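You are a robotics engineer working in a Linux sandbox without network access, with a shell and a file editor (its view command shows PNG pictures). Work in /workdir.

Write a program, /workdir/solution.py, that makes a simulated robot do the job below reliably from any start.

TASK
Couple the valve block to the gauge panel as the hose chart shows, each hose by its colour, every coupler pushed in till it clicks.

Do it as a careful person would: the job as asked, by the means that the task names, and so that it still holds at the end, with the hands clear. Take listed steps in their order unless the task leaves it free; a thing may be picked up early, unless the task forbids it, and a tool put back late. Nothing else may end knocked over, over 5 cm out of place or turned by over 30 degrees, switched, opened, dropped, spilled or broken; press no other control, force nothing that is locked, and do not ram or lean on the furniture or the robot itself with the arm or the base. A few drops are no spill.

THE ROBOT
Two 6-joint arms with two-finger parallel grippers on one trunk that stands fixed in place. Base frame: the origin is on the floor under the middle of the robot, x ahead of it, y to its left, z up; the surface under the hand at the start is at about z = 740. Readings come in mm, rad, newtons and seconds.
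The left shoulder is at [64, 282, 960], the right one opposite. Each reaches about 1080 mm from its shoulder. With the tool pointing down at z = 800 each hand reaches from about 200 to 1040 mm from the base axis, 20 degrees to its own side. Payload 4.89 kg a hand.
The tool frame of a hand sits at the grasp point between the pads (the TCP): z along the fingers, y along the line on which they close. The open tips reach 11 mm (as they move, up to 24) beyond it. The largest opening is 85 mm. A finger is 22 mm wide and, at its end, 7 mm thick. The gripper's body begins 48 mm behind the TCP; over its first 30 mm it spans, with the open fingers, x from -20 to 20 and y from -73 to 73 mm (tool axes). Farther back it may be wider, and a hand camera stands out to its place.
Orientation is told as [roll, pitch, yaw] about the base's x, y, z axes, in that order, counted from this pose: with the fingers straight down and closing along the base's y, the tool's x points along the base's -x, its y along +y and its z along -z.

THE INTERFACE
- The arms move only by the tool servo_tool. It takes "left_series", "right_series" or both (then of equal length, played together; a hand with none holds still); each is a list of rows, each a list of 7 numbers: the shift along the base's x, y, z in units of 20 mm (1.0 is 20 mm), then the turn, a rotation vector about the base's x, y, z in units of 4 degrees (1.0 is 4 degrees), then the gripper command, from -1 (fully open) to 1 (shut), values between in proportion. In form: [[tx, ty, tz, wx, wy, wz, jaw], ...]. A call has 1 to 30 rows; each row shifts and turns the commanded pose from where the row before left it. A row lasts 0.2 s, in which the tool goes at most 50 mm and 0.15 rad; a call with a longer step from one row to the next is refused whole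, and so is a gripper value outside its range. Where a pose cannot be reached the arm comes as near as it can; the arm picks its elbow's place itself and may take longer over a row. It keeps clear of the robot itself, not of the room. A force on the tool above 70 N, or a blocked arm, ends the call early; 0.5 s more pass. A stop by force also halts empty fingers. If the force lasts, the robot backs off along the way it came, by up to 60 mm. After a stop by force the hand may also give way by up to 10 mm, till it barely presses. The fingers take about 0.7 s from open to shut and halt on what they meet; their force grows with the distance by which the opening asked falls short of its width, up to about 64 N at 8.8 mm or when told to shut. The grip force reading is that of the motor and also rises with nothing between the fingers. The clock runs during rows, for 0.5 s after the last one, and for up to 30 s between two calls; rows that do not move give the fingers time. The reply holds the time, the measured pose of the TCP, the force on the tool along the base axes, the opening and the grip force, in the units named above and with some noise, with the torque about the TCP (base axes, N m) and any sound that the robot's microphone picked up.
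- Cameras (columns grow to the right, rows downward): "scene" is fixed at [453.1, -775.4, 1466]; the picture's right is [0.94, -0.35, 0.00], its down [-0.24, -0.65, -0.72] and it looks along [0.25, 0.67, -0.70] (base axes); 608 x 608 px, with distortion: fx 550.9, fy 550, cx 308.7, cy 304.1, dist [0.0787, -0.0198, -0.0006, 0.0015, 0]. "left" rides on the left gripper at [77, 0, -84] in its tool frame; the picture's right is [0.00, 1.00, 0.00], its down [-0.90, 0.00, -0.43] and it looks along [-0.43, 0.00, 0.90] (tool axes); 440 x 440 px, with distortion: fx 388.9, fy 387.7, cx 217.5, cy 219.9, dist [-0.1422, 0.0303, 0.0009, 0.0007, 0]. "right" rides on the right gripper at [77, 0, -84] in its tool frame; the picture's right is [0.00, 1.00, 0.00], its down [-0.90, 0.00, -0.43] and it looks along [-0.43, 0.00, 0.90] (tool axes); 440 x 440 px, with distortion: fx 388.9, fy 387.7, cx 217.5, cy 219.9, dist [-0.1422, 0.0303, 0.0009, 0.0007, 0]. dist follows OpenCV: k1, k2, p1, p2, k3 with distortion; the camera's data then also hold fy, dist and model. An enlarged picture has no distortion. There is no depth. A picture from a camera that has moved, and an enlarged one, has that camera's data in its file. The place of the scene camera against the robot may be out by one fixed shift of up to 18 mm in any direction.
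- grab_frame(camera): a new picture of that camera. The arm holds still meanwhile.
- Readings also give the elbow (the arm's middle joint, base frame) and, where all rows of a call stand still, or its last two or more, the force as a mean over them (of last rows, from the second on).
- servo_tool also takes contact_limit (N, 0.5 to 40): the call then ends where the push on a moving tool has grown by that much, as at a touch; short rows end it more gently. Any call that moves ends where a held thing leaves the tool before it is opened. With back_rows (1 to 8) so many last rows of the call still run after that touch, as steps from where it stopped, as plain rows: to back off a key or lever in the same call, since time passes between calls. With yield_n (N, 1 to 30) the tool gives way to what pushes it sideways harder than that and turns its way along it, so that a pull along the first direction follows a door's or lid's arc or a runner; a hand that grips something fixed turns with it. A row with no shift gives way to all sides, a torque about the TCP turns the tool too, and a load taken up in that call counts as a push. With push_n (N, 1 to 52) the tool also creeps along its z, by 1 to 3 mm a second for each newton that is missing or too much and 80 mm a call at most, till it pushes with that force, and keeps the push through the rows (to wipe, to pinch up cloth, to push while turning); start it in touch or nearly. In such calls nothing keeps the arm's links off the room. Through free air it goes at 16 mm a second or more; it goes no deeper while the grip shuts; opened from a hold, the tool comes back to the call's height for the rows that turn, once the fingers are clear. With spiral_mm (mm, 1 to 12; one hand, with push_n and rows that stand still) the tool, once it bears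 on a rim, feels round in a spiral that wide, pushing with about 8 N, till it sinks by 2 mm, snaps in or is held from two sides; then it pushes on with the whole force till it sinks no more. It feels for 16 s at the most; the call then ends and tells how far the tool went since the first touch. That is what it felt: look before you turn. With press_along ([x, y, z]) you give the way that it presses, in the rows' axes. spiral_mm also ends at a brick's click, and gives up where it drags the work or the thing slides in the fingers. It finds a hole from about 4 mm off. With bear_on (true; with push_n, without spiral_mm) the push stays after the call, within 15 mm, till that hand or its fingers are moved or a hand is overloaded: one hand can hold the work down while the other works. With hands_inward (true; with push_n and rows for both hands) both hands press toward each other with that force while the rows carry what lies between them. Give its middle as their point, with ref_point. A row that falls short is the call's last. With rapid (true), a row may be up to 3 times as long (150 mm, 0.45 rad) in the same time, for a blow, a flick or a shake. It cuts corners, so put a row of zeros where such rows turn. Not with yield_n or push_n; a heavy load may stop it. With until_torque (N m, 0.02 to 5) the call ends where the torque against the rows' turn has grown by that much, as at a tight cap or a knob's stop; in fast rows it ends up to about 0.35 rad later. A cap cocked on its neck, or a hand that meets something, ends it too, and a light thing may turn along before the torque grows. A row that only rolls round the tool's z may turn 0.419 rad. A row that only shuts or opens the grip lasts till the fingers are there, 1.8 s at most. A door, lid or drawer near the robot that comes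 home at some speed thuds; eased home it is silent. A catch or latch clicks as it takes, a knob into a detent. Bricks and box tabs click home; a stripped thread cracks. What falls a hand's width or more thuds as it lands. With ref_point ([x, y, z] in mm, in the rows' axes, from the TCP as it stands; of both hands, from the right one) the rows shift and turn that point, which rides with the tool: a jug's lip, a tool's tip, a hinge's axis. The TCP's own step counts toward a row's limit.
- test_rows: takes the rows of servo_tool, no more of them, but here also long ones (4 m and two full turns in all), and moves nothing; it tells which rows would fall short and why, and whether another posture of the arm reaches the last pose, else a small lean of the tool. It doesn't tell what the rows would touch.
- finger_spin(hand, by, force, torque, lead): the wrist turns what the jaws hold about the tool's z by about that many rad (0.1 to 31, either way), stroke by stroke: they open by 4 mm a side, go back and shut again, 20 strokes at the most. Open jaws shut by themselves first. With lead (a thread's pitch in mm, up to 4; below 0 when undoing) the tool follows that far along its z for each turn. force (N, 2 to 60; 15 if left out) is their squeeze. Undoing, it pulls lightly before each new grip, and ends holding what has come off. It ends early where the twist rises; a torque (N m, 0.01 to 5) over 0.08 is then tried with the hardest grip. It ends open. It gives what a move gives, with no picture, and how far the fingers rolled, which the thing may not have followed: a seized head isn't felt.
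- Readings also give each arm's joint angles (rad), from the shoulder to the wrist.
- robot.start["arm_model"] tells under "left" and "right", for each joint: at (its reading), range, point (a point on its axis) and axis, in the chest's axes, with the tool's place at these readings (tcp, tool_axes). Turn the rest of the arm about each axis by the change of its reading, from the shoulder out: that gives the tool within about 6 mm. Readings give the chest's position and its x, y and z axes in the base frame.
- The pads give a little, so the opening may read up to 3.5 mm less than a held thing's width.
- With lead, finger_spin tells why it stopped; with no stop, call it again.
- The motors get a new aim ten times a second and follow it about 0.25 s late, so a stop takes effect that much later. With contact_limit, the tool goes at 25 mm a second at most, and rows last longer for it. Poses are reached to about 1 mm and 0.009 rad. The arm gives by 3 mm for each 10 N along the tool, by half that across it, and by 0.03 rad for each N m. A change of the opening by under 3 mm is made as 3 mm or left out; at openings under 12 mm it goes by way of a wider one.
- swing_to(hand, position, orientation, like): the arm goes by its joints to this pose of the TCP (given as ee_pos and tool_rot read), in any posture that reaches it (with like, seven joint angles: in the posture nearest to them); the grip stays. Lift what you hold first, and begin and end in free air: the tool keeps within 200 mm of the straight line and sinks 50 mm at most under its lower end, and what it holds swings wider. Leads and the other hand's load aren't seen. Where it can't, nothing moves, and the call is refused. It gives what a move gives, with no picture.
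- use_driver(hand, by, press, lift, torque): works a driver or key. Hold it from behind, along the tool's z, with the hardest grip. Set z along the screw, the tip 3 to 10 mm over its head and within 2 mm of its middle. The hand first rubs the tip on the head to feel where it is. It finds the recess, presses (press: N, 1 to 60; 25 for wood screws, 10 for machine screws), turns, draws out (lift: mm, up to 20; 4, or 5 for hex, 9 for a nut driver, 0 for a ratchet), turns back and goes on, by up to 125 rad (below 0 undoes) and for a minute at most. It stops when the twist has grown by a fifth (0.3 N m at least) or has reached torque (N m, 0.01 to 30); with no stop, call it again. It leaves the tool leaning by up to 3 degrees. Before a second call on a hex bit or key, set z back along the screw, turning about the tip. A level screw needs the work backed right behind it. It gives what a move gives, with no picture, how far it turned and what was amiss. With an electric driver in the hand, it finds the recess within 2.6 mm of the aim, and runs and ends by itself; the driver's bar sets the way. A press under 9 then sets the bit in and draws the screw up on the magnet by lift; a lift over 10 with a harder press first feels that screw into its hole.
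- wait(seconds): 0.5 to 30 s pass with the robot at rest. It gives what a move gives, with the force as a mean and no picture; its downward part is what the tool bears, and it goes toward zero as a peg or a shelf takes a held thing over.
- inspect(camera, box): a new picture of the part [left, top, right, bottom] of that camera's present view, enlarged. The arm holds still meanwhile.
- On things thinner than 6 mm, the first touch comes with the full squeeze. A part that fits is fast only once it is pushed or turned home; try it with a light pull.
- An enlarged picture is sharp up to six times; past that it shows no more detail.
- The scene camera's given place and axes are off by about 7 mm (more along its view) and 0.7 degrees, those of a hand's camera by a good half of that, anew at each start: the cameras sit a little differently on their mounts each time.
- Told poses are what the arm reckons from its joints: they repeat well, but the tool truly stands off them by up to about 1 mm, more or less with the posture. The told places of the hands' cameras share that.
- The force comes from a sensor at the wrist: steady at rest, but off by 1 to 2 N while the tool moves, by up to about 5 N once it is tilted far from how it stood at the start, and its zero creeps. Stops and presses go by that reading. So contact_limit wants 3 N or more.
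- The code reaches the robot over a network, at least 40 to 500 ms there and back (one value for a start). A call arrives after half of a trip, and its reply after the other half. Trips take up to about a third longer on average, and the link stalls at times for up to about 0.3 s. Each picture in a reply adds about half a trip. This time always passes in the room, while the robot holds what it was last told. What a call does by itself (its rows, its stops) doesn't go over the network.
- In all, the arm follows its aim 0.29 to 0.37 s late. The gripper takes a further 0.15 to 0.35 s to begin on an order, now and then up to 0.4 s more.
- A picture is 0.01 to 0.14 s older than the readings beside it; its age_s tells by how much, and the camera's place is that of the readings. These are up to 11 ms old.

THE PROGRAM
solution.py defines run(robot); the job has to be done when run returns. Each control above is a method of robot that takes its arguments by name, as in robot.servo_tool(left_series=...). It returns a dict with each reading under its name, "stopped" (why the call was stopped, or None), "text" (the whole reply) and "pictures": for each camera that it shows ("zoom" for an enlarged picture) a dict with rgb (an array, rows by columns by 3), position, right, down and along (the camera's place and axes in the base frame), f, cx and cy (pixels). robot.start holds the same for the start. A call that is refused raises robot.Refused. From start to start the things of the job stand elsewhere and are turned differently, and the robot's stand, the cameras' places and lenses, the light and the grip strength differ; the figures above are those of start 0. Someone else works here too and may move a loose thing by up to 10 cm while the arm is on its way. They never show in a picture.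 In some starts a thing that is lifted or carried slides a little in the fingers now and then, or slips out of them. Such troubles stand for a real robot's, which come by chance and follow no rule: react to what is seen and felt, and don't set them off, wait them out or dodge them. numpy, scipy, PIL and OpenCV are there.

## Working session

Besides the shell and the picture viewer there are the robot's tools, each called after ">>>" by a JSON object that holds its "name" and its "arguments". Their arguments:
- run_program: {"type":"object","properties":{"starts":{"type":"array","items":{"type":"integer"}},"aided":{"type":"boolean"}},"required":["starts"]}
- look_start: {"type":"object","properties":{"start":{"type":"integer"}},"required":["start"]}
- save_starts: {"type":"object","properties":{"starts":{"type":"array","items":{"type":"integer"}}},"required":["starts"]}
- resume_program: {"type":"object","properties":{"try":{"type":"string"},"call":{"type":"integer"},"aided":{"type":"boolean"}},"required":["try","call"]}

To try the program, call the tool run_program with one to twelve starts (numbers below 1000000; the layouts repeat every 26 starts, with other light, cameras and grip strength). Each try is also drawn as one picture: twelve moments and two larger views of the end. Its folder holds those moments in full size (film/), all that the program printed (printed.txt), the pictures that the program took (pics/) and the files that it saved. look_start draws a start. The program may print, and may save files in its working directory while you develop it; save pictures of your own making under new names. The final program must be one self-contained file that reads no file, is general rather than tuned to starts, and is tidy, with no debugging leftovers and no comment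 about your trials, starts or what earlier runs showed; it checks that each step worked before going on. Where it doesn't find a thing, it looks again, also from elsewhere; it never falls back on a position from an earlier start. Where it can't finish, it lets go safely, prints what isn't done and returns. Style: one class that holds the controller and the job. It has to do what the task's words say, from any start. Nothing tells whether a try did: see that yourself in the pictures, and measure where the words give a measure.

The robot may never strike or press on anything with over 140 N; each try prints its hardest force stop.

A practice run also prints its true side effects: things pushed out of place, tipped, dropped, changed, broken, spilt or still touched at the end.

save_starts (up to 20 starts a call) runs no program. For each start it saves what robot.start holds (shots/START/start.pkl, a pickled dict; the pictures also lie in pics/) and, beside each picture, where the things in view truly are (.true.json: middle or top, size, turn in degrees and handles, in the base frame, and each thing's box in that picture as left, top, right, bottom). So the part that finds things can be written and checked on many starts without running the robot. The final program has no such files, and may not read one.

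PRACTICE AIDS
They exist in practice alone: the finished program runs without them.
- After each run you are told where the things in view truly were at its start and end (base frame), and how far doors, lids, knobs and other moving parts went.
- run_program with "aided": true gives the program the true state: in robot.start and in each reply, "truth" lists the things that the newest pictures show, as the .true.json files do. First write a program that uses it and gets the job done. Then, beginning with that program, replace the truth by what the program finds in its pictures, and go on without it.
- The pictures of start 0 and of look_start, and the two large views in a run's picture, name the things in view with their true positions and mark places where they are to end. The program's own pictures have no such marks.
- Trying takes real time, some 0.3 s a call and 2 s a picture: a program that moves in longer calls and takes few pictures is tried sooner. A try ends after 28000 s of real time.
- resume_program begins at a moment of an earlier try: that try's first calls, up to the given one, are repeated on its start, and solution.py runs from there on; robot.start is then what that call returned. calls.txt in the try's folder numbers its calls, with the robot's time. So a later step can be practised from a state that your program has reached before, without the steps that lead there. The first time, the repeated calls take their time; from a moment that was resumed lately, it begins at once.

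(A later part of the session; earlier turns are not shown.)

View /workdir/v/a.png

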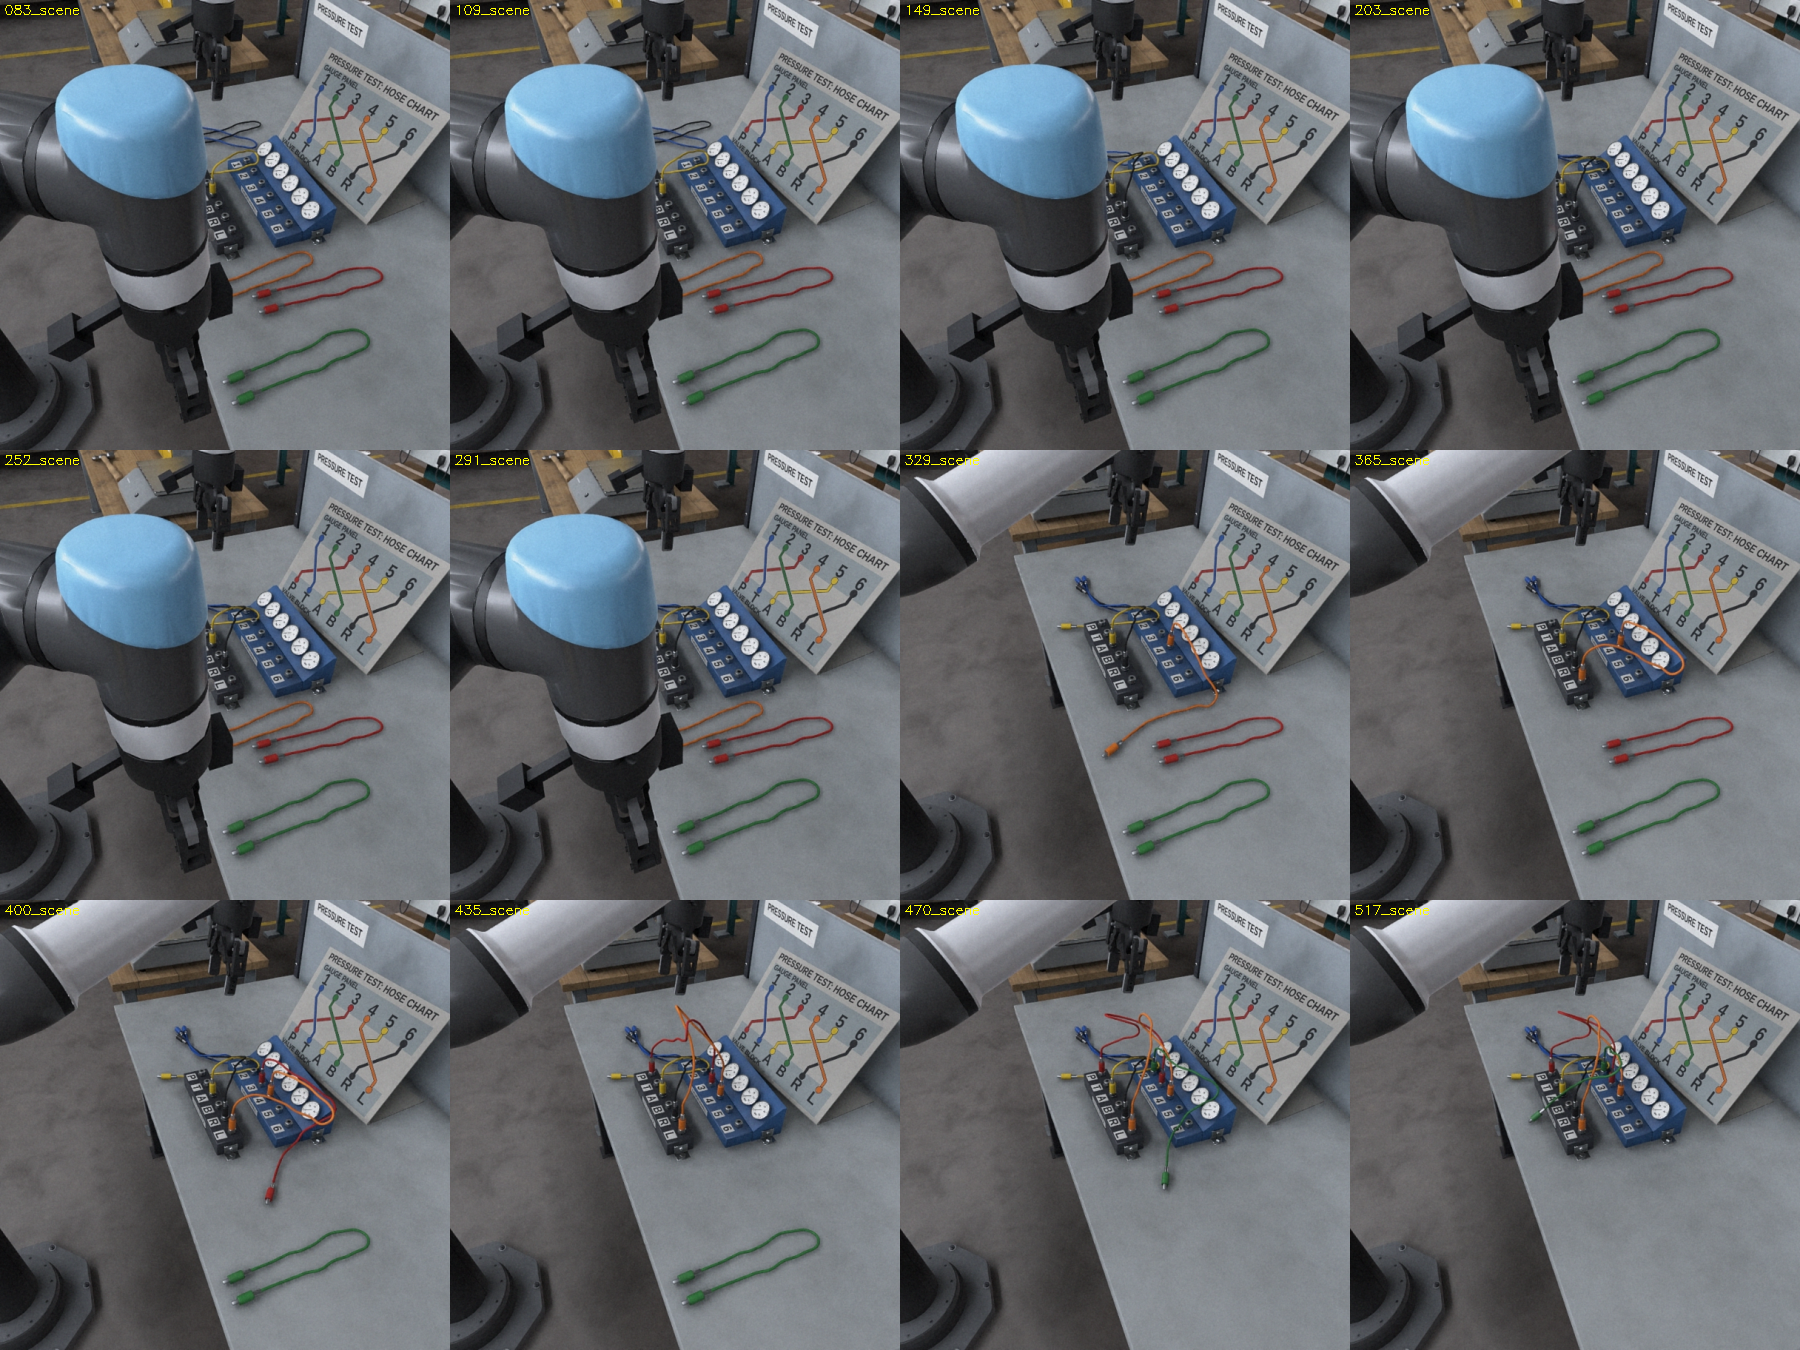

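```bash
cd /workdir && wc -l core.py dev.py && cat core.py
```

```text
  794 core.py
   27 dev.py
  821 total
"""Couple the valve block to the gauge panel as the hose chart shows.

Lengths are in mm, angles in degrees, forces in N.  A hand's attitude is a yaw about the
vertical and a pitch that swings the fingers toward the side of the hand camera.
"""
import itertools

import cv2
import numpy as np
from scipy.ndimage import map_coordinates
from scipy.optimize import least_squares
from scipy.spatial.transform import Rotation

HANDS = ("left", "right")
UP = np.array([0.0, 0.0, 1.0])

# Hue range of each hose colour; black is told by its darkness.
HUES = {"red": (-25, 12), "orange": (12, 35), "yellow": (35, 70), "green": (85, 170), "blue": (195, 255)}
COLOURS = (*HUES, "black")

# The rig, from the middle of the valve ports at bench level: x away from the robot, y to its left.
PORT_NAMES = ("PTABRL", "123456")
VALVE, GAUGE = 0, 1
ROW_X, ROW_PITCH, ROW_TOP = (0.0, 138.0), (46.0, 54.0), (42.0, 34.0)
LABEL_SIZE, LABEL_X, PORT_RISE = 26.5, -29.0, 14.0
BENCH_X, BENCH_Y = (-165.0, 520.0), 640.0
# Fixed things as x from, x to, half width, height at the front, height at the back.
FIXTURES = ((-46, 20, 138, 42, 42), (-11, 11, 126, 56, 56), (-30, 2, 166, 32, 32),
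            (90, 160, 162, 34, 34), (127, 149, 146, 48, 48), (160, 262, 162, 40, 100),
            (188, 232, 192, 32, 32), (275, 520, 330, 10, 420), (520, 900, 900, 500, 500))

# A coupler: steel nose, coloured sleeve, steel ferrule.
NOSE, SLEEVE, FERRULE, RADIUS = 13.0, 28.0, 15.0, 8.0

# Points of a hand in its tool frame.
CAMERA, CAMERA_TILT = np.array([77.0, 0.0, -84.0]), 25.5
HEEL = np.array([-11.0, 0.0, 24.0])     # fingertip corner that takes a lying coupler
TOE = np.array([11.0, 0.0, 24.0])       # fingertip corner that pushes a standing one home
OPEN, AJAR = 85.0, 28.0


class Trouble(Exception):
    """A step did not work out."""


class HoseJob:
    """Controller of the two arms and the job of coupling the hoses."""

    def __init__(self, robot):
        self.robot = robot
        self.state = dict(robot.start)
        self.sounds = []
        self.opening = dict.fromkeys(HANDS, OPEN)
        self.mount = {hand: np.zeros(6) for hand in HANDS}
        self.tint = {hand: np.ones(3) for hand in HANDS}
        self.arms = {hand: self.measure_arm(hand) for hand in HANDS}
        self.rig = {}
        self.origin = np.array([720.0, 0.0, 740.0])
        self.rig_axes = np.eye(3)
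        self.chart = {}
        self.plugged = {}
        self.busy = None

    # ------------------------------------------------------------------ geometry

    @staticmethod
    def turn(axis, angle):
        return Rotation.from_euler(axis, angle, degrees=True).as_matrix()

    @staticmethod
    def attitude(yaw, pitch):
        """Tool axes as columns."""
        cy, sy = np.cos(np.radians(yaw)), np.sin(np.radians(yaw))
        cp, sp = np.cos(np.radians(pitch)), np.sin(np.radians(pitch))
        return np.array([[-cy * cp, -sy, -cy * sp], [-sy * cp, cy, -sy * sp], [sp, 0.0, -cp]])

    @staticmethod
    def wrap(angle):
        return (angle + 180.0) % 360.0 - 180.0

    def to_base(self, points):
        return np.asarray(points, float) @ self.rig_axes.T + self.origin

    def to_rig(self, points):
        return (np.asarray(points, float) - self.origin) @ self.rig_axes

    @staticmethod
    def label_place(row, column):
        return np.array([ROW_X[row] + LABEL_X, (2.5 - column) * ROW_PITCH[row], ROW_TOP[row]])

    def port_place(self, port, hand=None):
        """Middle of a port's mouth; with a hand, as that arm reckons it."""
        local = self.label_place(*port) + [-LABEL_X, 0.0, PORT_RISE]
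        if hand is None:
            return self.to_base(local)
        return self.rig[hand][:3] + self.turn("z", self.rig[hand][3]) @ local

    # ------------------------------------------------------------------ reach and clearance

    def measure_arm(self, hand):
        model = self.state["arm_model"][hand]
        points = np.array(model["point"]) + self.state["chest position"]
        across = np.array(model["axis"][1])
        planar = points - np.outer(points @ across, across)
        hand_link = np.linalg.norm(points[6] - points[5] - (points[6] - points[5]) @ np.array(model["axis"][6])
                                   * np.array(model["axis"][6]))
        wrist = points[5] + np.array(model["axis"][5]) * ((points[6] - points[5]) @ np.array(model["axis"][5]))
        return {"base": points[0], "offset": (points[5] - points[0]) @ across, "link": hand_link,
                "tool": np.linalg.norm(np.array(model["tcp"]) + self.state["chest position"] - wrist),
                "span": np.linalg.norm(planar[3] - planar[1]) + np.linalg.norm(planar[4] - planar[3])}

    def heading(self, hand, place):
        away = np.asarray(place) - self.arms[hand]["base"]
        return np.degrees(np.arctan2(away[1], away[0]))

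    def unwind(self, hand, place, yaw):
        """The turn of that yaw which the wrist can take at this place."""
        heading = self.heading(hand, place)
        return heading + self.wrap(yaw - heading)

    def posture(self, hand, place, axes):
        """Spare reach of the arm, roll of its last joint, and the places of its two wrist housings."""
        arm = self.arms[hand]
        wrist = place - arm["tool"] * axes[:, 2]
        away = wrist - arm["base"]
        swing = np.arctan2(away[1], away[0]) - np.arcsin(arm["offset"] / max(np.hypot(*away[:2]), 200.0))
        ahead = np.array([np.cos(swing), np.sin(swing), 0.0])
        x, y, z = axes[:, 2]
        link = np.array([-z * ahead[0], -z * ahead[1], x * ahead[0] + y * ahead[1]])
        link /= max(np.linalg.norm(link), 1e-6)
        joint = wrist - arm["link"] * link
        spare = arm["span"] - np.hypot((joint - arm["base"]) @ ahead, joint[2] - arm["base"][2])
        roll = np.degrees(np.arctan2(link @ axes[:, 1], -link @ axes[:, 0]))
        return spare, roll, np.array([wrist, joint])

    def reaches(self, hand, place, yaw, pitch, margin=12.0):
        spare, roll, _ = self.posture(hand, place, self.attitude(yaw, pitch))
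        return spare > margin and abs(roll) < 160.0 and abs(self.wrap(yaw - self.heading(hand, place))) < 160.0

    @staticmethod
    def hand_parts(opening):
        """Corners of the convex parts of a hand, in its tool frame: fingers first."""
        inner = opening / 2
        tip = 24.0 - 13.0 * (opening / OPEN) ** 2.5
        parts = []
        for side in (-1, 1):
            pad = itertools.product((-11, 11), (inner, inner + 7), (tip, tip - 38))
            back = itertools.product((-11, 11), (inner + 7, inner + 12), (tip - 6, tip - 38))
            link = [*itertools.product((-15, 15), (inner + 2, inner + 32), (tip - 42,)),
                    *itertools.product((-19, 19), (10, 66 + opening / 12), (-62, -82))]
            parts += [np.array(list(part), float) * [1, side, 1] for part in (pad, back, link)]
        ring = [(39 * np.cos(a), 39 * np.sin(a)) for a in np.arange(8) * np.pi / 4]
        parts.append(np.array([(x, y, z) for x, y in ring for z in (-100, -150, -200)]))
        parts.append(np.array(list(itertools.product((-54, -30), (-20, 20), (-84, -120))), float))
        parts.append(np.array([(x, y, z) for x, z in ((65, -97), (88, -83), (98, -104), (76, -115))
                               for y in (-15, 15)], float))
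        return parts

    def hull_points(self, opening):
        """Points that outline a hand."""
        points = [(a + b) / 2 for part in self.hand_parts(opening)
                  for a, b in itertools.combinations_with_replacement(part, 2)]
        return np.unique(np.round(points), axis=0)

    def gap_to_fixtures(self, points):
        """Distance of each point from the blocks, the chart and the standing couplers."""
        x, y, z = self.to_rig(points).T
        gap = np.full(len(x), 1e3)
        for x0, x1, half, front, back in FIXTURES:
            top = np.interp(x, (x0, x1), (front, back))
            slope = np.hypot(1.0, (back - front) / (x1 - x0))
            outside = np.stack([np.maximum(x0 - x, x - x1), np.abs(y) - half, (z - top) / slope])
            gap = np.minimum(gap, np.linalg.norm(np.maximum(outside, 0), axis=0) + np.minimum(outside.max(0), 0))
        for port in self.plugged:
            px, py, pz = self.to_rig(self.port_place(port))
            gap = np.minimum(gap, np.maximum(np.hypot(x - px, y - py) - RADIUS, z - pz - SLEEVE - FERRULE - 5))
        return gap

    def clearance(self, hand, place, yaw, pitch, outline):
        axes = self.attitude(yaw, pitch)
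        housings = self.posture(hand, place, axes)[2]
        return min(self.gap_to_fixtures(place + outline @ axes.T).min(), self.gap_to_fixtures(housings).min() - 70.0)

    # ------------------------------------------------------------------ arm control

    def note(self, reply):
        self.state.update(reply)
        if reply.get("heard"):
            self.sounds.append(str(reply["heard"]))
        return reply

    def pose(self, hand):
        axes = Rotation.from_euler("xyz", self.state[hand + "_tool_rot"]).as_matrix() @ self.attitude(0, 0)
        return np.array(self.state[hand + "_ee_pos"], float), axes

    def angles(self, hand):
        place, axes = self.pose(hand)
        yaw = np.degrees(np.arctan2(-axes[0, 1], axes[1, 1]))
        return self.unwind(hand, place, yaw), np.degrees(np.arctan2(axes[2, 0], -axes[2, 2]))

    def point(self, hand, local):
        place, axes = self.pose(hand)
        return place + axes @ local

    def force(self, hand):
        return np.array(self.state[hand + "_ft_force"], float)

    def row(self, hand, shift=(0, 0, 0), turn=(0, 0, 0)):
        jaw = float(np.clip(1 - 2 * self.opening[hand] / OPEN, -1, 1))
        return [float(v) / 20 for v in shift] + [float(np.degrees(v)) / 4 for v in turn] + [jaw]

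    def play(self, hand, rows, **options):
        """Run the rows; tells whether they all ran."""
        for first in range(0, len(rows), 30):
            reply = self.note(self.robot.servo_tool(**{hand + "_series": rows[first:first + 30]}, **options))
            if reply["stopped"] or "out of reach" in reply["text"]:
                return False
        return True

    def follow(self, hand, poses, speed=45.0, rest=0, **options):
        """Go through poses (place, yaw, pitch), drawn in toward the arm's base where they are too far."""
        place, axes = self.pose(hand)
        last = np.r_[place, self.angles(hand)]
        rows = []
        for goal, yaw, pitch in poses:
            goal = np.r_[goal, self.unwind(hand, goal, yaw), pitch]
            change = goal - last
            count = max(1, int(np.ceil(max(np.linalg.norm(change[:3]) / speed, np.hypot(*change[3:]) / 7.5))))
            for step in range(1, count + 1):
                now = last + change * step / count
                next_place, next_axes = now[:3], self.attitude(*now[3:])
                for _ in range(4):
                    lack = 6.0 - self.posture(hand, next_place, next_axes)[0]
                    inward = (self.arms[hand]["base"] - next_place) * [1, 1, 0]
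                    next_place = next_place + max(lack, 0.0) * inward / np.linalg.norm(inward)
                turn = Rotation.from_matrix(next_axes @ axes.T).as_rotvec()
                parts = int(np.ceil(max(np.linalg.norm(next_place - place) / 49, np.linalg.norm(turn) / 0.148, 0.1)))
                rows += [self.row(hand, (next_place - place) / parts, turn / parts)] * parts
                place, axes = next_place, next_axes
            last = goal
        return self.play(hand, rows + [self.row(hand)] * rest, **options)

    def go(self, hand, place, yaw, pitch, **options):
        return self.follow(hand, [(place, yaw, pitch)], **options)

    def shift(self, hand, by, speed=10.0, rest=0, **options):
        """Move the commanded place, whatever the tool is bearing on."""
        count = max(1, int(np.ceil(np.linalg.norm(by) / speed)))
        return self.play(hand, [self.row(hand, np.asarray(by) / count)] * count + [self.row(hand)] * rest, **options)

    def set_jaws(self, hand, opening):
        self.opening[hand] = opening
        self.play(hand, [self.row(hand)])
        return self.state[hand + "_width"]

    def travel(self, hand, place, yaw, pitch, speed=45.0, over=230.0):
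        """Go to a pose by way of the free air over the bench."""
        self.take_over(hand)
        start = self.pose(hand)[0]
        level = self.origin[2] + over
        poses = []
        if start[2] < level - 5:
            poses.append((np.r_[start[:2], level], *self.angles(hand)))
        if place[2] < level - 5:
            poses.append((np.r_[place[:2], level], yaw, pitch))
        if not self.follow(hand, poses + [(place, yaw, pitch)], speed=speed):
            raise Trouble(f"the {hand} arm was held up on its way")

    def park(self, hand):
< truncated lines 284-539 >
...pots, body = spots[body.max(1) > 0.6], body[body.max(1) > 0.6]
        hose = np.max([share((34, 37, 40, 43), (side,)) for side in (-3, 0, 3)], axis=0)
        score = (body + 0.3 * hose - 0.5 * share(range(-12, 13, 4), (-12, 12))
                 - 0.4 * share((-20, -24, -28), (-6, 0, 6)) - 0.3 * share((20, 24), (-7, 7))
                 - 0.1 * share((-34, -38, -42), (-2, 2)))
        found = []
        while score.size and score.max() > 0.62:
            spot, yaw = np.unravel_index(score.argmax(), score.shape)
            found.append({"colour": colour, "middle": self.to_base([*spots[spot], RADIUS]), "tilt": 0.0,
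                          "yaw": self.wrap(yaws[yaw] + self.rig["right"][3]), "score": score.max()})
            offsets = (spots - spots[spot]) @ turns[yaw]
            score[(np.abs(offsets[:, 0]) < 26) & (np.abs(offsets[:, 1]) < 13)] = 0
        return found

    def nose_axis(self, coupler):
        return self.attitude(coupler["yaw"], coupler["tilt"])[:, 0]

    def sleeve_gap(self, view, directions, middle, yaw, tilt):
        """How far directions of a view pass outside the outline of a sleeve, in mm."""
        ring = np.linspace(0, 2 * np.pi, 24, endpoint=False)
        rims = np.array([(end, RADIUS * np.cos(a), RADIUS * np.sin(a)) for end in (-SLEEVE / 2, SLEEVE / 2) for a in ring])
        local = (middle + rims @ self.attitude(yaw, tilt).T - view["origin"]) @ view["axes"].T
        flat = local[:, :2] / local[:, 2:]
        outline = flat[cv2.convexHull(flat.astype(np.float32), returnPoints=False).ravel()]
        edges = np.roll(outline, -1, 0) - outline
        normals = edges[:, ::-1] * [1, -1] / np.linalg.norm(edges, axis=1, keepdims=True)
        return (directions[:, :2] @ normals.T - (outline * normals).sum(1)).max(1) * local[:, 2].mean()

    def fit_sleeve(self, views, coupler):
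        """The coupler's pose, fitted to the outline of its sleeve in enlarged views."""
        outlines = []
        for view in views:
            scale = view["K"][0, 0] / np.linalg.norm(view["middle"] - view["origin"])
            mask = (self.paint(view, scale) == COLOURS.index(coupler["colour"])).astype(np.uint8)
            for step, size in ((cv2.MORPH_CLOSE, 2.5), (cv2.MORPH_OPEN, 3.0)):
                size = int(size * scale) | 1
                mask = cv2.morphologyEx(mask, step, cv2.getStructuringElement(cv2.MORPH_ELLIPSE, (size, size)))
            contours = cv2.findContours(mask, cv2.RETR_EXTERNAL, cv2.CHAIN_APPROX_NONE)[0]
            if not contours:
                return None
            directions = self.straighten(view, np.concatenate(contours)[::4])
            near = np.abs(self.sleeve_gap(view, directions, view["middle"], coupler["yaw"], 0.0)) < 7
            if near.sum() < 8 * scale:
                return None
            outlines.append((view, directions[near], scale))

        def misses(x):
            gaps = [self.sleeve_gap(view, directions, x[:3], x[3], x[4]) - x[5] for view, directions, _ in outlines]
            return np.r_[np.concatenate(gaps), x[4] / 30, x[5]]

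        x = np.r_[coupler["middle"], coupler["yaw"], 0.0, 0.0]
        for tolerance in (2.0, 0.4):
            fit = least_squares(lambda change: misses(x + change), np.zeros(6), loss="cauchy", f_scale=tolerance,
                                x_scale=[1, 1, 1, 4, 4, 1], max_nfev=40)
            x = x + fit.x
        length = sum(2 * (SLEEVE + 2 * RADIUS) * scale / 4 for _, _, scale in outlines)
        return {**coupler, "middle": x[:3], "yaw": self.wrap(x[3]), "tilt": x[4], "swell": x[5],
                "fit": (np.abs(fit.fun) < 0.8).sum() / length}

    def examine(self, hand, coupler):
        """Look at a coupler closely from two places; gives its exact pose and the map round it."""
        views, plan = [], None
        for aside in (45.0, -45.0):
            whole = self.look(hand, coupler["middle"], 280.0, coupler["yaw"], 20.0, aside)
            if whole is None:
                raise Trouble(f"the {hand} camera cannot get over the {coupler['colour']} coupler")
            plan = self.top_view(whole)
            found = [(np.linalg.norm(c["middle"] - coupler["middle"]), n, c)
                     for n, c in enumerate(self.find_couplers(plan, coupler["colour"]))]
            if not found or min(found)[0] > 20:
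                raise Trouble(f"the {coupler['colour']} coupler is no longer where it was seen")
            coupler = min(found)[2]
            views.append({**self.picture(hand, (whole, coupler["middle"])), "middle": coupler["middle"]})
        fitted = self.fit_sleeve(views, coupler)
        if fitted is None or fitted["fit"] < 0.45:
            raise Trouble(f"the {coupler['colour']} coupler was not made out")
        if fitted["middle"][2] < self.origin[2] + RADIUS + 2 and abs(fitted["tilt"]) < 7:
            fitted["tilt"] = 0.0
        return fitted, plan

    def survey(self, hand):
        """A map of this hand's side of the bench."""
        side = 1 if hand == "left" else -1
        plan = None
        for y in (470.0, 260.0):
            view = self.look(hand, self.to_base([20.0, side * y, 0.0]), 420.0, 0.0, 20.0)
            if view:
                part = self.top_view(view)
                plan = part if plan is None else np.where((part > -2) & self.nearer(side * y, side * 470.0) | (plan == -2), part, plan)
        return plan

    @staticmethod
    def nearer(this, other):
        y = np.arange(-BENCH_Y, BENCH_Y)
        return (np.abs(y - this) < np.abs(y - other))[None]

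    # ------------------------------------------------------------------ handling couplers

    def grasp_pose(self, coupler, lean):
        """Pose that has the fingertips round a sleeve, with the hand leaning back over the hose."""
        own = self.attitude(coupler["yaw"], coupler["tilt"])
        heel = coupler["middle"] - 2.0 * own[:, 0] + 7.0 * own[:, 2]
        pitch = lean + coupler["tilt"]
        return heel - self.attitude(coupler["yaw"], pitch) @ HEEL, coupler["yaw"], pitch

    def can_grasp(self, hand, coupler, lean):
        place, yaw, pitch = self.grasp_pose(coupler, lean)
        return (0 <= pitch <= 62 and self.reaches(hand, place, yaw, pitch, 16.0)
                and self.clearance(hand, place, yaw, pitch, self.outline) > 5)

    def plug_yaw(self, hand, port, lean):
        """The best yaw for plugging with a hand that leans so against the coupler, or None."""
        mouth = self.port_place(port)
        standing = [self.port_place(other) for other in self.plugged]
        options = []
        for yaw in range(-80, 81, 10):
            axes = self.attitude(yaw, lean - 90.0)
            place = mouth + 18.0 * UP - axes @ HEEL
            if not self.reaches(hand, place + 30.0 * UP, yaw, lean - 90.0, 16.0):
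                continue
            if self.clearance(hand, place, yaw, lean - 90.0, self.outline) < 4:
                continue
            lens = place + axes @ CAMERA
            room = min([np.linalg.norm((lens - other)[:2]) for other in standing] + [70.0])
            options.append((0.25 * abs(yaw) - room, yaw))
        return min(options)[1] if options else None

    def pick(self, hand, coupler, lean):
        """Take a lying coupler; gives the place of its nose's tip in the tool frame."""
        place, yaw, pitch = self.grasp_pose(coupler, lean)
        place[2] = max(place[2], place[2] + self.rig[hand][2] + 1.0 - (place + self.attitude(yaw, pitch) @ HEEL)[2])
        self.opening[hand] = AJAR
        self.travel(hand, place + 22.0 * UP, yaw, pitch)
        self.go(hand, place + 18.0 * UP, yaw, pitch)
        self.picture(hand)
        self.go(hand, place, yaw, pitch, speed=3.0, contact_limit=6.0)
        short = self.pose(hand)[0][2] - place[2]
        if short > 3.0:
            self.shift(hand, 40.0 * UP)
            raise Trouble(f"the fingers met something beside the {coupler['colour']} coupler")
        place, axes = self.pose(hand)
        nose = (coupler["middle"] + (SLEEVE / 2 + NOSE) * self.nose_axis(coupler) - place) @ axes * [1, 0, 1]
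        width = self.set_jaws(hand, 0.0)
        self.picture(hand)
        if abs(width - 2 * RADIUS) > 1.5:
            self.set_jaws(hand, AJAR)
            self.shift(hand, 40.0 * UP)
            raise Trouble(f"the grip on the {coupler['colour']} coupler was {width} mm wide")
        self.shift(hand, 40.0 * UP, speed=10.0)
        self.check_grip(hand)
        return nose

    def check_grip(self, hand):
        if abs(self.state[hand + "_width"] - 2 * RADIUS) > 2.0:
            raise Trouble("the coupler slipped out of the fingers")

    def lay(self, hand, spot, lean):
        """Lay the held coupler on the bench, drawing its hose out behind it."""
        place, yaw, pitch = self.grasp_pose(spot, lean)
        behind = place - 70.0 * self.nose_axis(spot)
        self.travel(hand, behind + 110.0 * UP, yaw, pitch, speed=30.0, over=150.0)
        self.go(hand, place + 12.0 * UP, yaw, pitch, speed=20.0)
        self.go(hand, place, yaw, pitch, speed=3.0, contact_limit=5.0)
        self.set_jaws(hand, AJAR)
        self.shift(hand, 40.0 * UP)

    def heard_click(self):
        return any("snap" in sound or "click" in sound for sound in self.sounds)

    def plug(self, hand, nose, lean, port):
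        """Set the held coupler into a port and push it in till it clicks."""
        yaw, pitch = self.plug_yaw(hand, port, lean), lean - 90.0
        axes = self.attitude(yaw, pitch)
        mouth = self.port_place(port, hand)
        place = mouth - axes @ nose
        self.travel(hand, place + 60.0 * UP, yaw, pitch, speed=30.0, over=200.0)
        self.go(hand, place + 5.0 * UP, yaw, pitch, speed=10.0, rest=1)
        self.check_grip(hand)
        self.go(hand, place + 4.0 * UP, yaw, pitch, rest=2)
        self.picture(hand)
        self.sounds.clear()
        self.shift(hand, -26.0 * UP, speed=2.0, contact_limit=17.0)
        depth = mouth[2] - self.point(hand, nose)[2]
        print("   depth", round(depth, 1), np.round(self.point(hand, nose) - mouth, 1), self.sounds)
        if depth < 3.0 and not self.heard_click():
            self.play(hand, [self.row(hand)] * 3, push_n=18.0, spiral_mm=7.0, press_along=[0.0, 0.0, -1.0])
            print("   spiral", self.state["text"].split("\n")[-3:], np.round(self.point(hand, nose) - mouth, 1))
            self.shift(hand, 8.0 * UP)
        mouth[:2] = self.point(hand, nose)[:2]
        self.set_jaws(hand, AJAR - 2)
        if not self.heard_click():
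            self.go(hand, mouth + (SLEEVE + 11.0) * UP - axes @ TOE, yaw, pitch, speed=6.0, rest=1)
            width = self.set_jaws(hand, 0.0)
            idle, pushed = self.force(hand), 0.0
            while not self.heard_click() and pushed < 45.0:
                step = min(14.0, (60.0 - (self.force(hand) - idle)[2]) / 2.5)
                if step < 1.0:
                    break
                self.shift(hand, -step * UP, speed=2.5)
                pushed += step
                print("   push", width, pushed, np.round(self.force(hand) - idle, 1), np.round(self.point(hand, TOE) - mouth, 1), self.sounds)
            self.shift(hand, min(pushed, max((self.force(hand) - idle)[2], 0.0) / 2.1) * UP)
            self.set_jaws(hand, AJAR - 2)
        here = self.pose(hand)[0]
        self.go(hand, here - 40.0 * self.attitude(yaw, pitch - 15.0)[:, 2], yaw, pitch, speed=12.0)
        self.shift(hand, -70.0 * axes[:, 2], speed=20.0)
        if not self.heard_click():
            raise Trouble(f"no click at port {PORT_NAMES[port[0]][port[1]]}")

    # ------------------------------------------------------------------ the job

    def direct_way(self, coupler, port):
        """Hand and lean that take this coupler straight to the port, or None."""
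        hands = sorted(HANDS, key=lambda hand: np.linalg.norm(coupler["middle"] - self.arms[hand]["base"]))
        for hand, lean in itertools.product(hands, (60, 55, 50, 45, 40, 35)):
            if self.can_grasp(hand, coupler, lean) and self.plug_yaw(hand, port, lean) is not None:
                return hand, lean
        return None

    def staging_way(self, coupler, port, plan, anchor):
        """Hand, lean and spot for laying the coupler where it can be taken to the port from."""
        options = []
        for x, y, yaw in itertools.product(range(-90, 91, 30), range(-480, 481, 40), range(-120, 121, 20)):
            spot = {**coupler, "middle": self.to_base([x, y, RADIUS]), "yaw": float(yaw), "tilt": 0.0}
            if abs(y) < 220 or (anchor is not None and np.linalg.norm(spot["middle"] - anchor) > 340):
                continue
            area = np.mgrid[-40:110:4, -30:31:4].reshape(2, -1).T @ self.turn("z", yaw)[:2, :2].T + [x, y]
            cells = self.read_map(plan, area)
            clutter = np.mean((cells != -1) & (cells != COLOURS.index(coupler["colour"])))
            options.append((np.linalg.norm(spot["middle"] - coupler["middle"]) + 2 * abs(self.wrap(yaw - coupler["yaw"]))
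                            + 3000 * clutter, len(options), spot))
        for _, _, spot in sorted(options):
            variants = [{**spot, "middle": spot["middle"] + [12, 0, 0], "yaw": spot["yaw"] + turn} for turn in (-12, 12)]
            for hand, lean in itertools.product(HANDS, (20, 0, 40)):
                if self.can_grasp(hand, coupler, lean) and self.can_grasp(hand, spot, lean):
                    ways = (self.direct_way(variant, port) for variant in variants)
                    if all(way and way[1] >= 50 for way in ways):
                        return hand, lean, spot
                    break
        return None

    def couple(self, colour, side, port):
        plan = self.survey(side)
        couplers = self.find_couplers(plan, colour)
        print(colour, PORT_NAMES[port[0]][port[1]], [(np.round(c["middle"]), c["yaw"], round(c["score"], 2)) for c in couplers])
        if not couplers:
            raise Trouble(f"no loose {colour} coupler was found")
        couplers.sort(key=lambda c: (self.direct_way(c, port) is None, np.linalg.norm(c["middle"] - self.port_place(port))))
        coupler, _ = self.examine(side, couplers[0])
        print("  fit", coupler)
        way = self.direct_way(coupler, port)
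        if way:
            print("  direct", way, self.plug_yaw(way[0], port, way[1]))
            nose = self.pick(way[0], coupler, way[1])
            self.plug(way[0], nose, way[1], port)
            self.plugged[port] = colour
            return
        anchors = [self.port_place(p) for p, c in self.plugged.items() if c == colour]
        way = self.staging_way(coupler, port, plan, anchors[0] if anchors else None)
        print("  stage", way)
        if not way:
            raise Trouble(f"the {colour} coupler cannot be taken")
        self.pick(way[0], coupler, way[1])
        self.lay(way[0], way[2], way[1])

    def prepare(self):
        self.outline = self.hull_points(AJAR)
        self.find_rig()
        for hand in ("right", "left"):
            self.calibrate(hand)
```

```bash
cd /workdir && cat dev.py fake.py pr.sh mo.py && ls runs
```

```text
import pickle, time
class Dev(HoseJob):
    n=0
    def picture(self,*a,**k):
        v=super().picture(*a,**k)
        pickle.dump(({**v,'rgb':v['rgb'].astype(np.uint8)},dict(origin=self.origin,rig_axes=self.rig_axes,rig=self.rig,mount=self.mount,tint=self.tint,plugged=self.plugged),self.state.get('truth')),open(f'v{self.n:03d}.pkl','wb')); self.n+=1
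        return v
    def play(self,hand,rows,**o):
        ok=super().play(hand,rows,**o)
        if not ok and 'as much as was asked' not in self.state['text']: print('  !!',self.state['time_s'],[l for l in self.state['text'].split('\n') if not l.startswith(('left_','right_','chest','time_s','left joints','right joints'))])
        return ok
def run(robot):
    np.set_printoptions(suppress=True,precision=2,linewidth=200)
    j=Dev(robot); t=time.time()
    j.prepare(); print(j.arms, j.rig, j.mount, j.tint, j.state['time_s'])
    j.look('right',j.to_base([400,0,130]),520,0,-25)
    for colour,side,ports in [('yellow','left',[(0,2),(1,4)]),('black','left',[(0,4),(1,5)]),('blue','left',[(1,0),(0,1)]),('orange','right',[(1,3),(0,5)]),('red','right',[(1,2),(0,0)]),('green','right',[(1,1),(0,3)])]:
        for port in ports:
            for k in range(3):
                if port in j.plugged: break
                try: j.couple(colour,side,port)
                except Trouble as e: print('TROUBLE',e)
            print('t',j.state['time_s'],round(time.time()-t),j.n)
            j.look(side,j.to_base([70,0,50]),420,0,10); robot.grab_frame(camera='scene')
    j.park('left'); j.park('right'); robot.grab_frame(camera='scene')
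import pickle, numpy as np, sys
sys.path.insert(0,'/workdir')
import core
np.set_printoptions(suppress=True,precision=2,linewidth=200)
class R: pass
def job(start=0):
    r=R(); r.start=pickle.load(open(f'/workdir/shots/{start}/start.pkl','rb')); j=core.HoseJob(r); return j
def load(j,f):
    v,s,t=pickle.load(open(f,'rb')); v['rgb']=v['rgb'].astype(np.float32); j.__dict__.update(s); v['truth']=t; return v
#!/bin/bash
sed -e 's/np.float64(\([-0-9]*\.[0-9]\{0,2\}\)[0-9e-]*)/\1/g' -e "s/array(//g; s/'colour': //; s/'//g" $1/printed.txt | cut -c1-${2:-190}
import sys, cv2, numpy as np
# usage: mo.py out cols size files...
out,cols,size=sys.argv[1],int(sys.argv[2]),int(sys.argv[3])
ims=[]
for f in sys.argv[4:]:
    im=cv2.imread(f); h,w=im.shape[:2]; k=size/max(h,w)
    im=cv2.resize(im,None,fx=k,fy=k,interpolation=cv2.INTER_AREA if k<1 else cv2.INTER_CUBIC)
    c=np.zeros((size,size,3),np.uint8); c[:im.shape[0],:im.shape[1]]=im[:size,:size]
    cv2.putText(c,f.split('/')[-1][:-4],(4,14),0,0.45,(0,255,255),1); ims.append(c)
while len(ims)%cols: ims.append(np.zeros_like(ims[0]))
cv2.imwrite(out,np.vstack([np.hstack(ims[i:i+cols]) for i in range(0,len(ims),cols)]))
002_start1
004_start0
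005_start0
005_start9
006_start0
007_start0
008_start0
009_start0
010_start0
011_start0
011_start12
```

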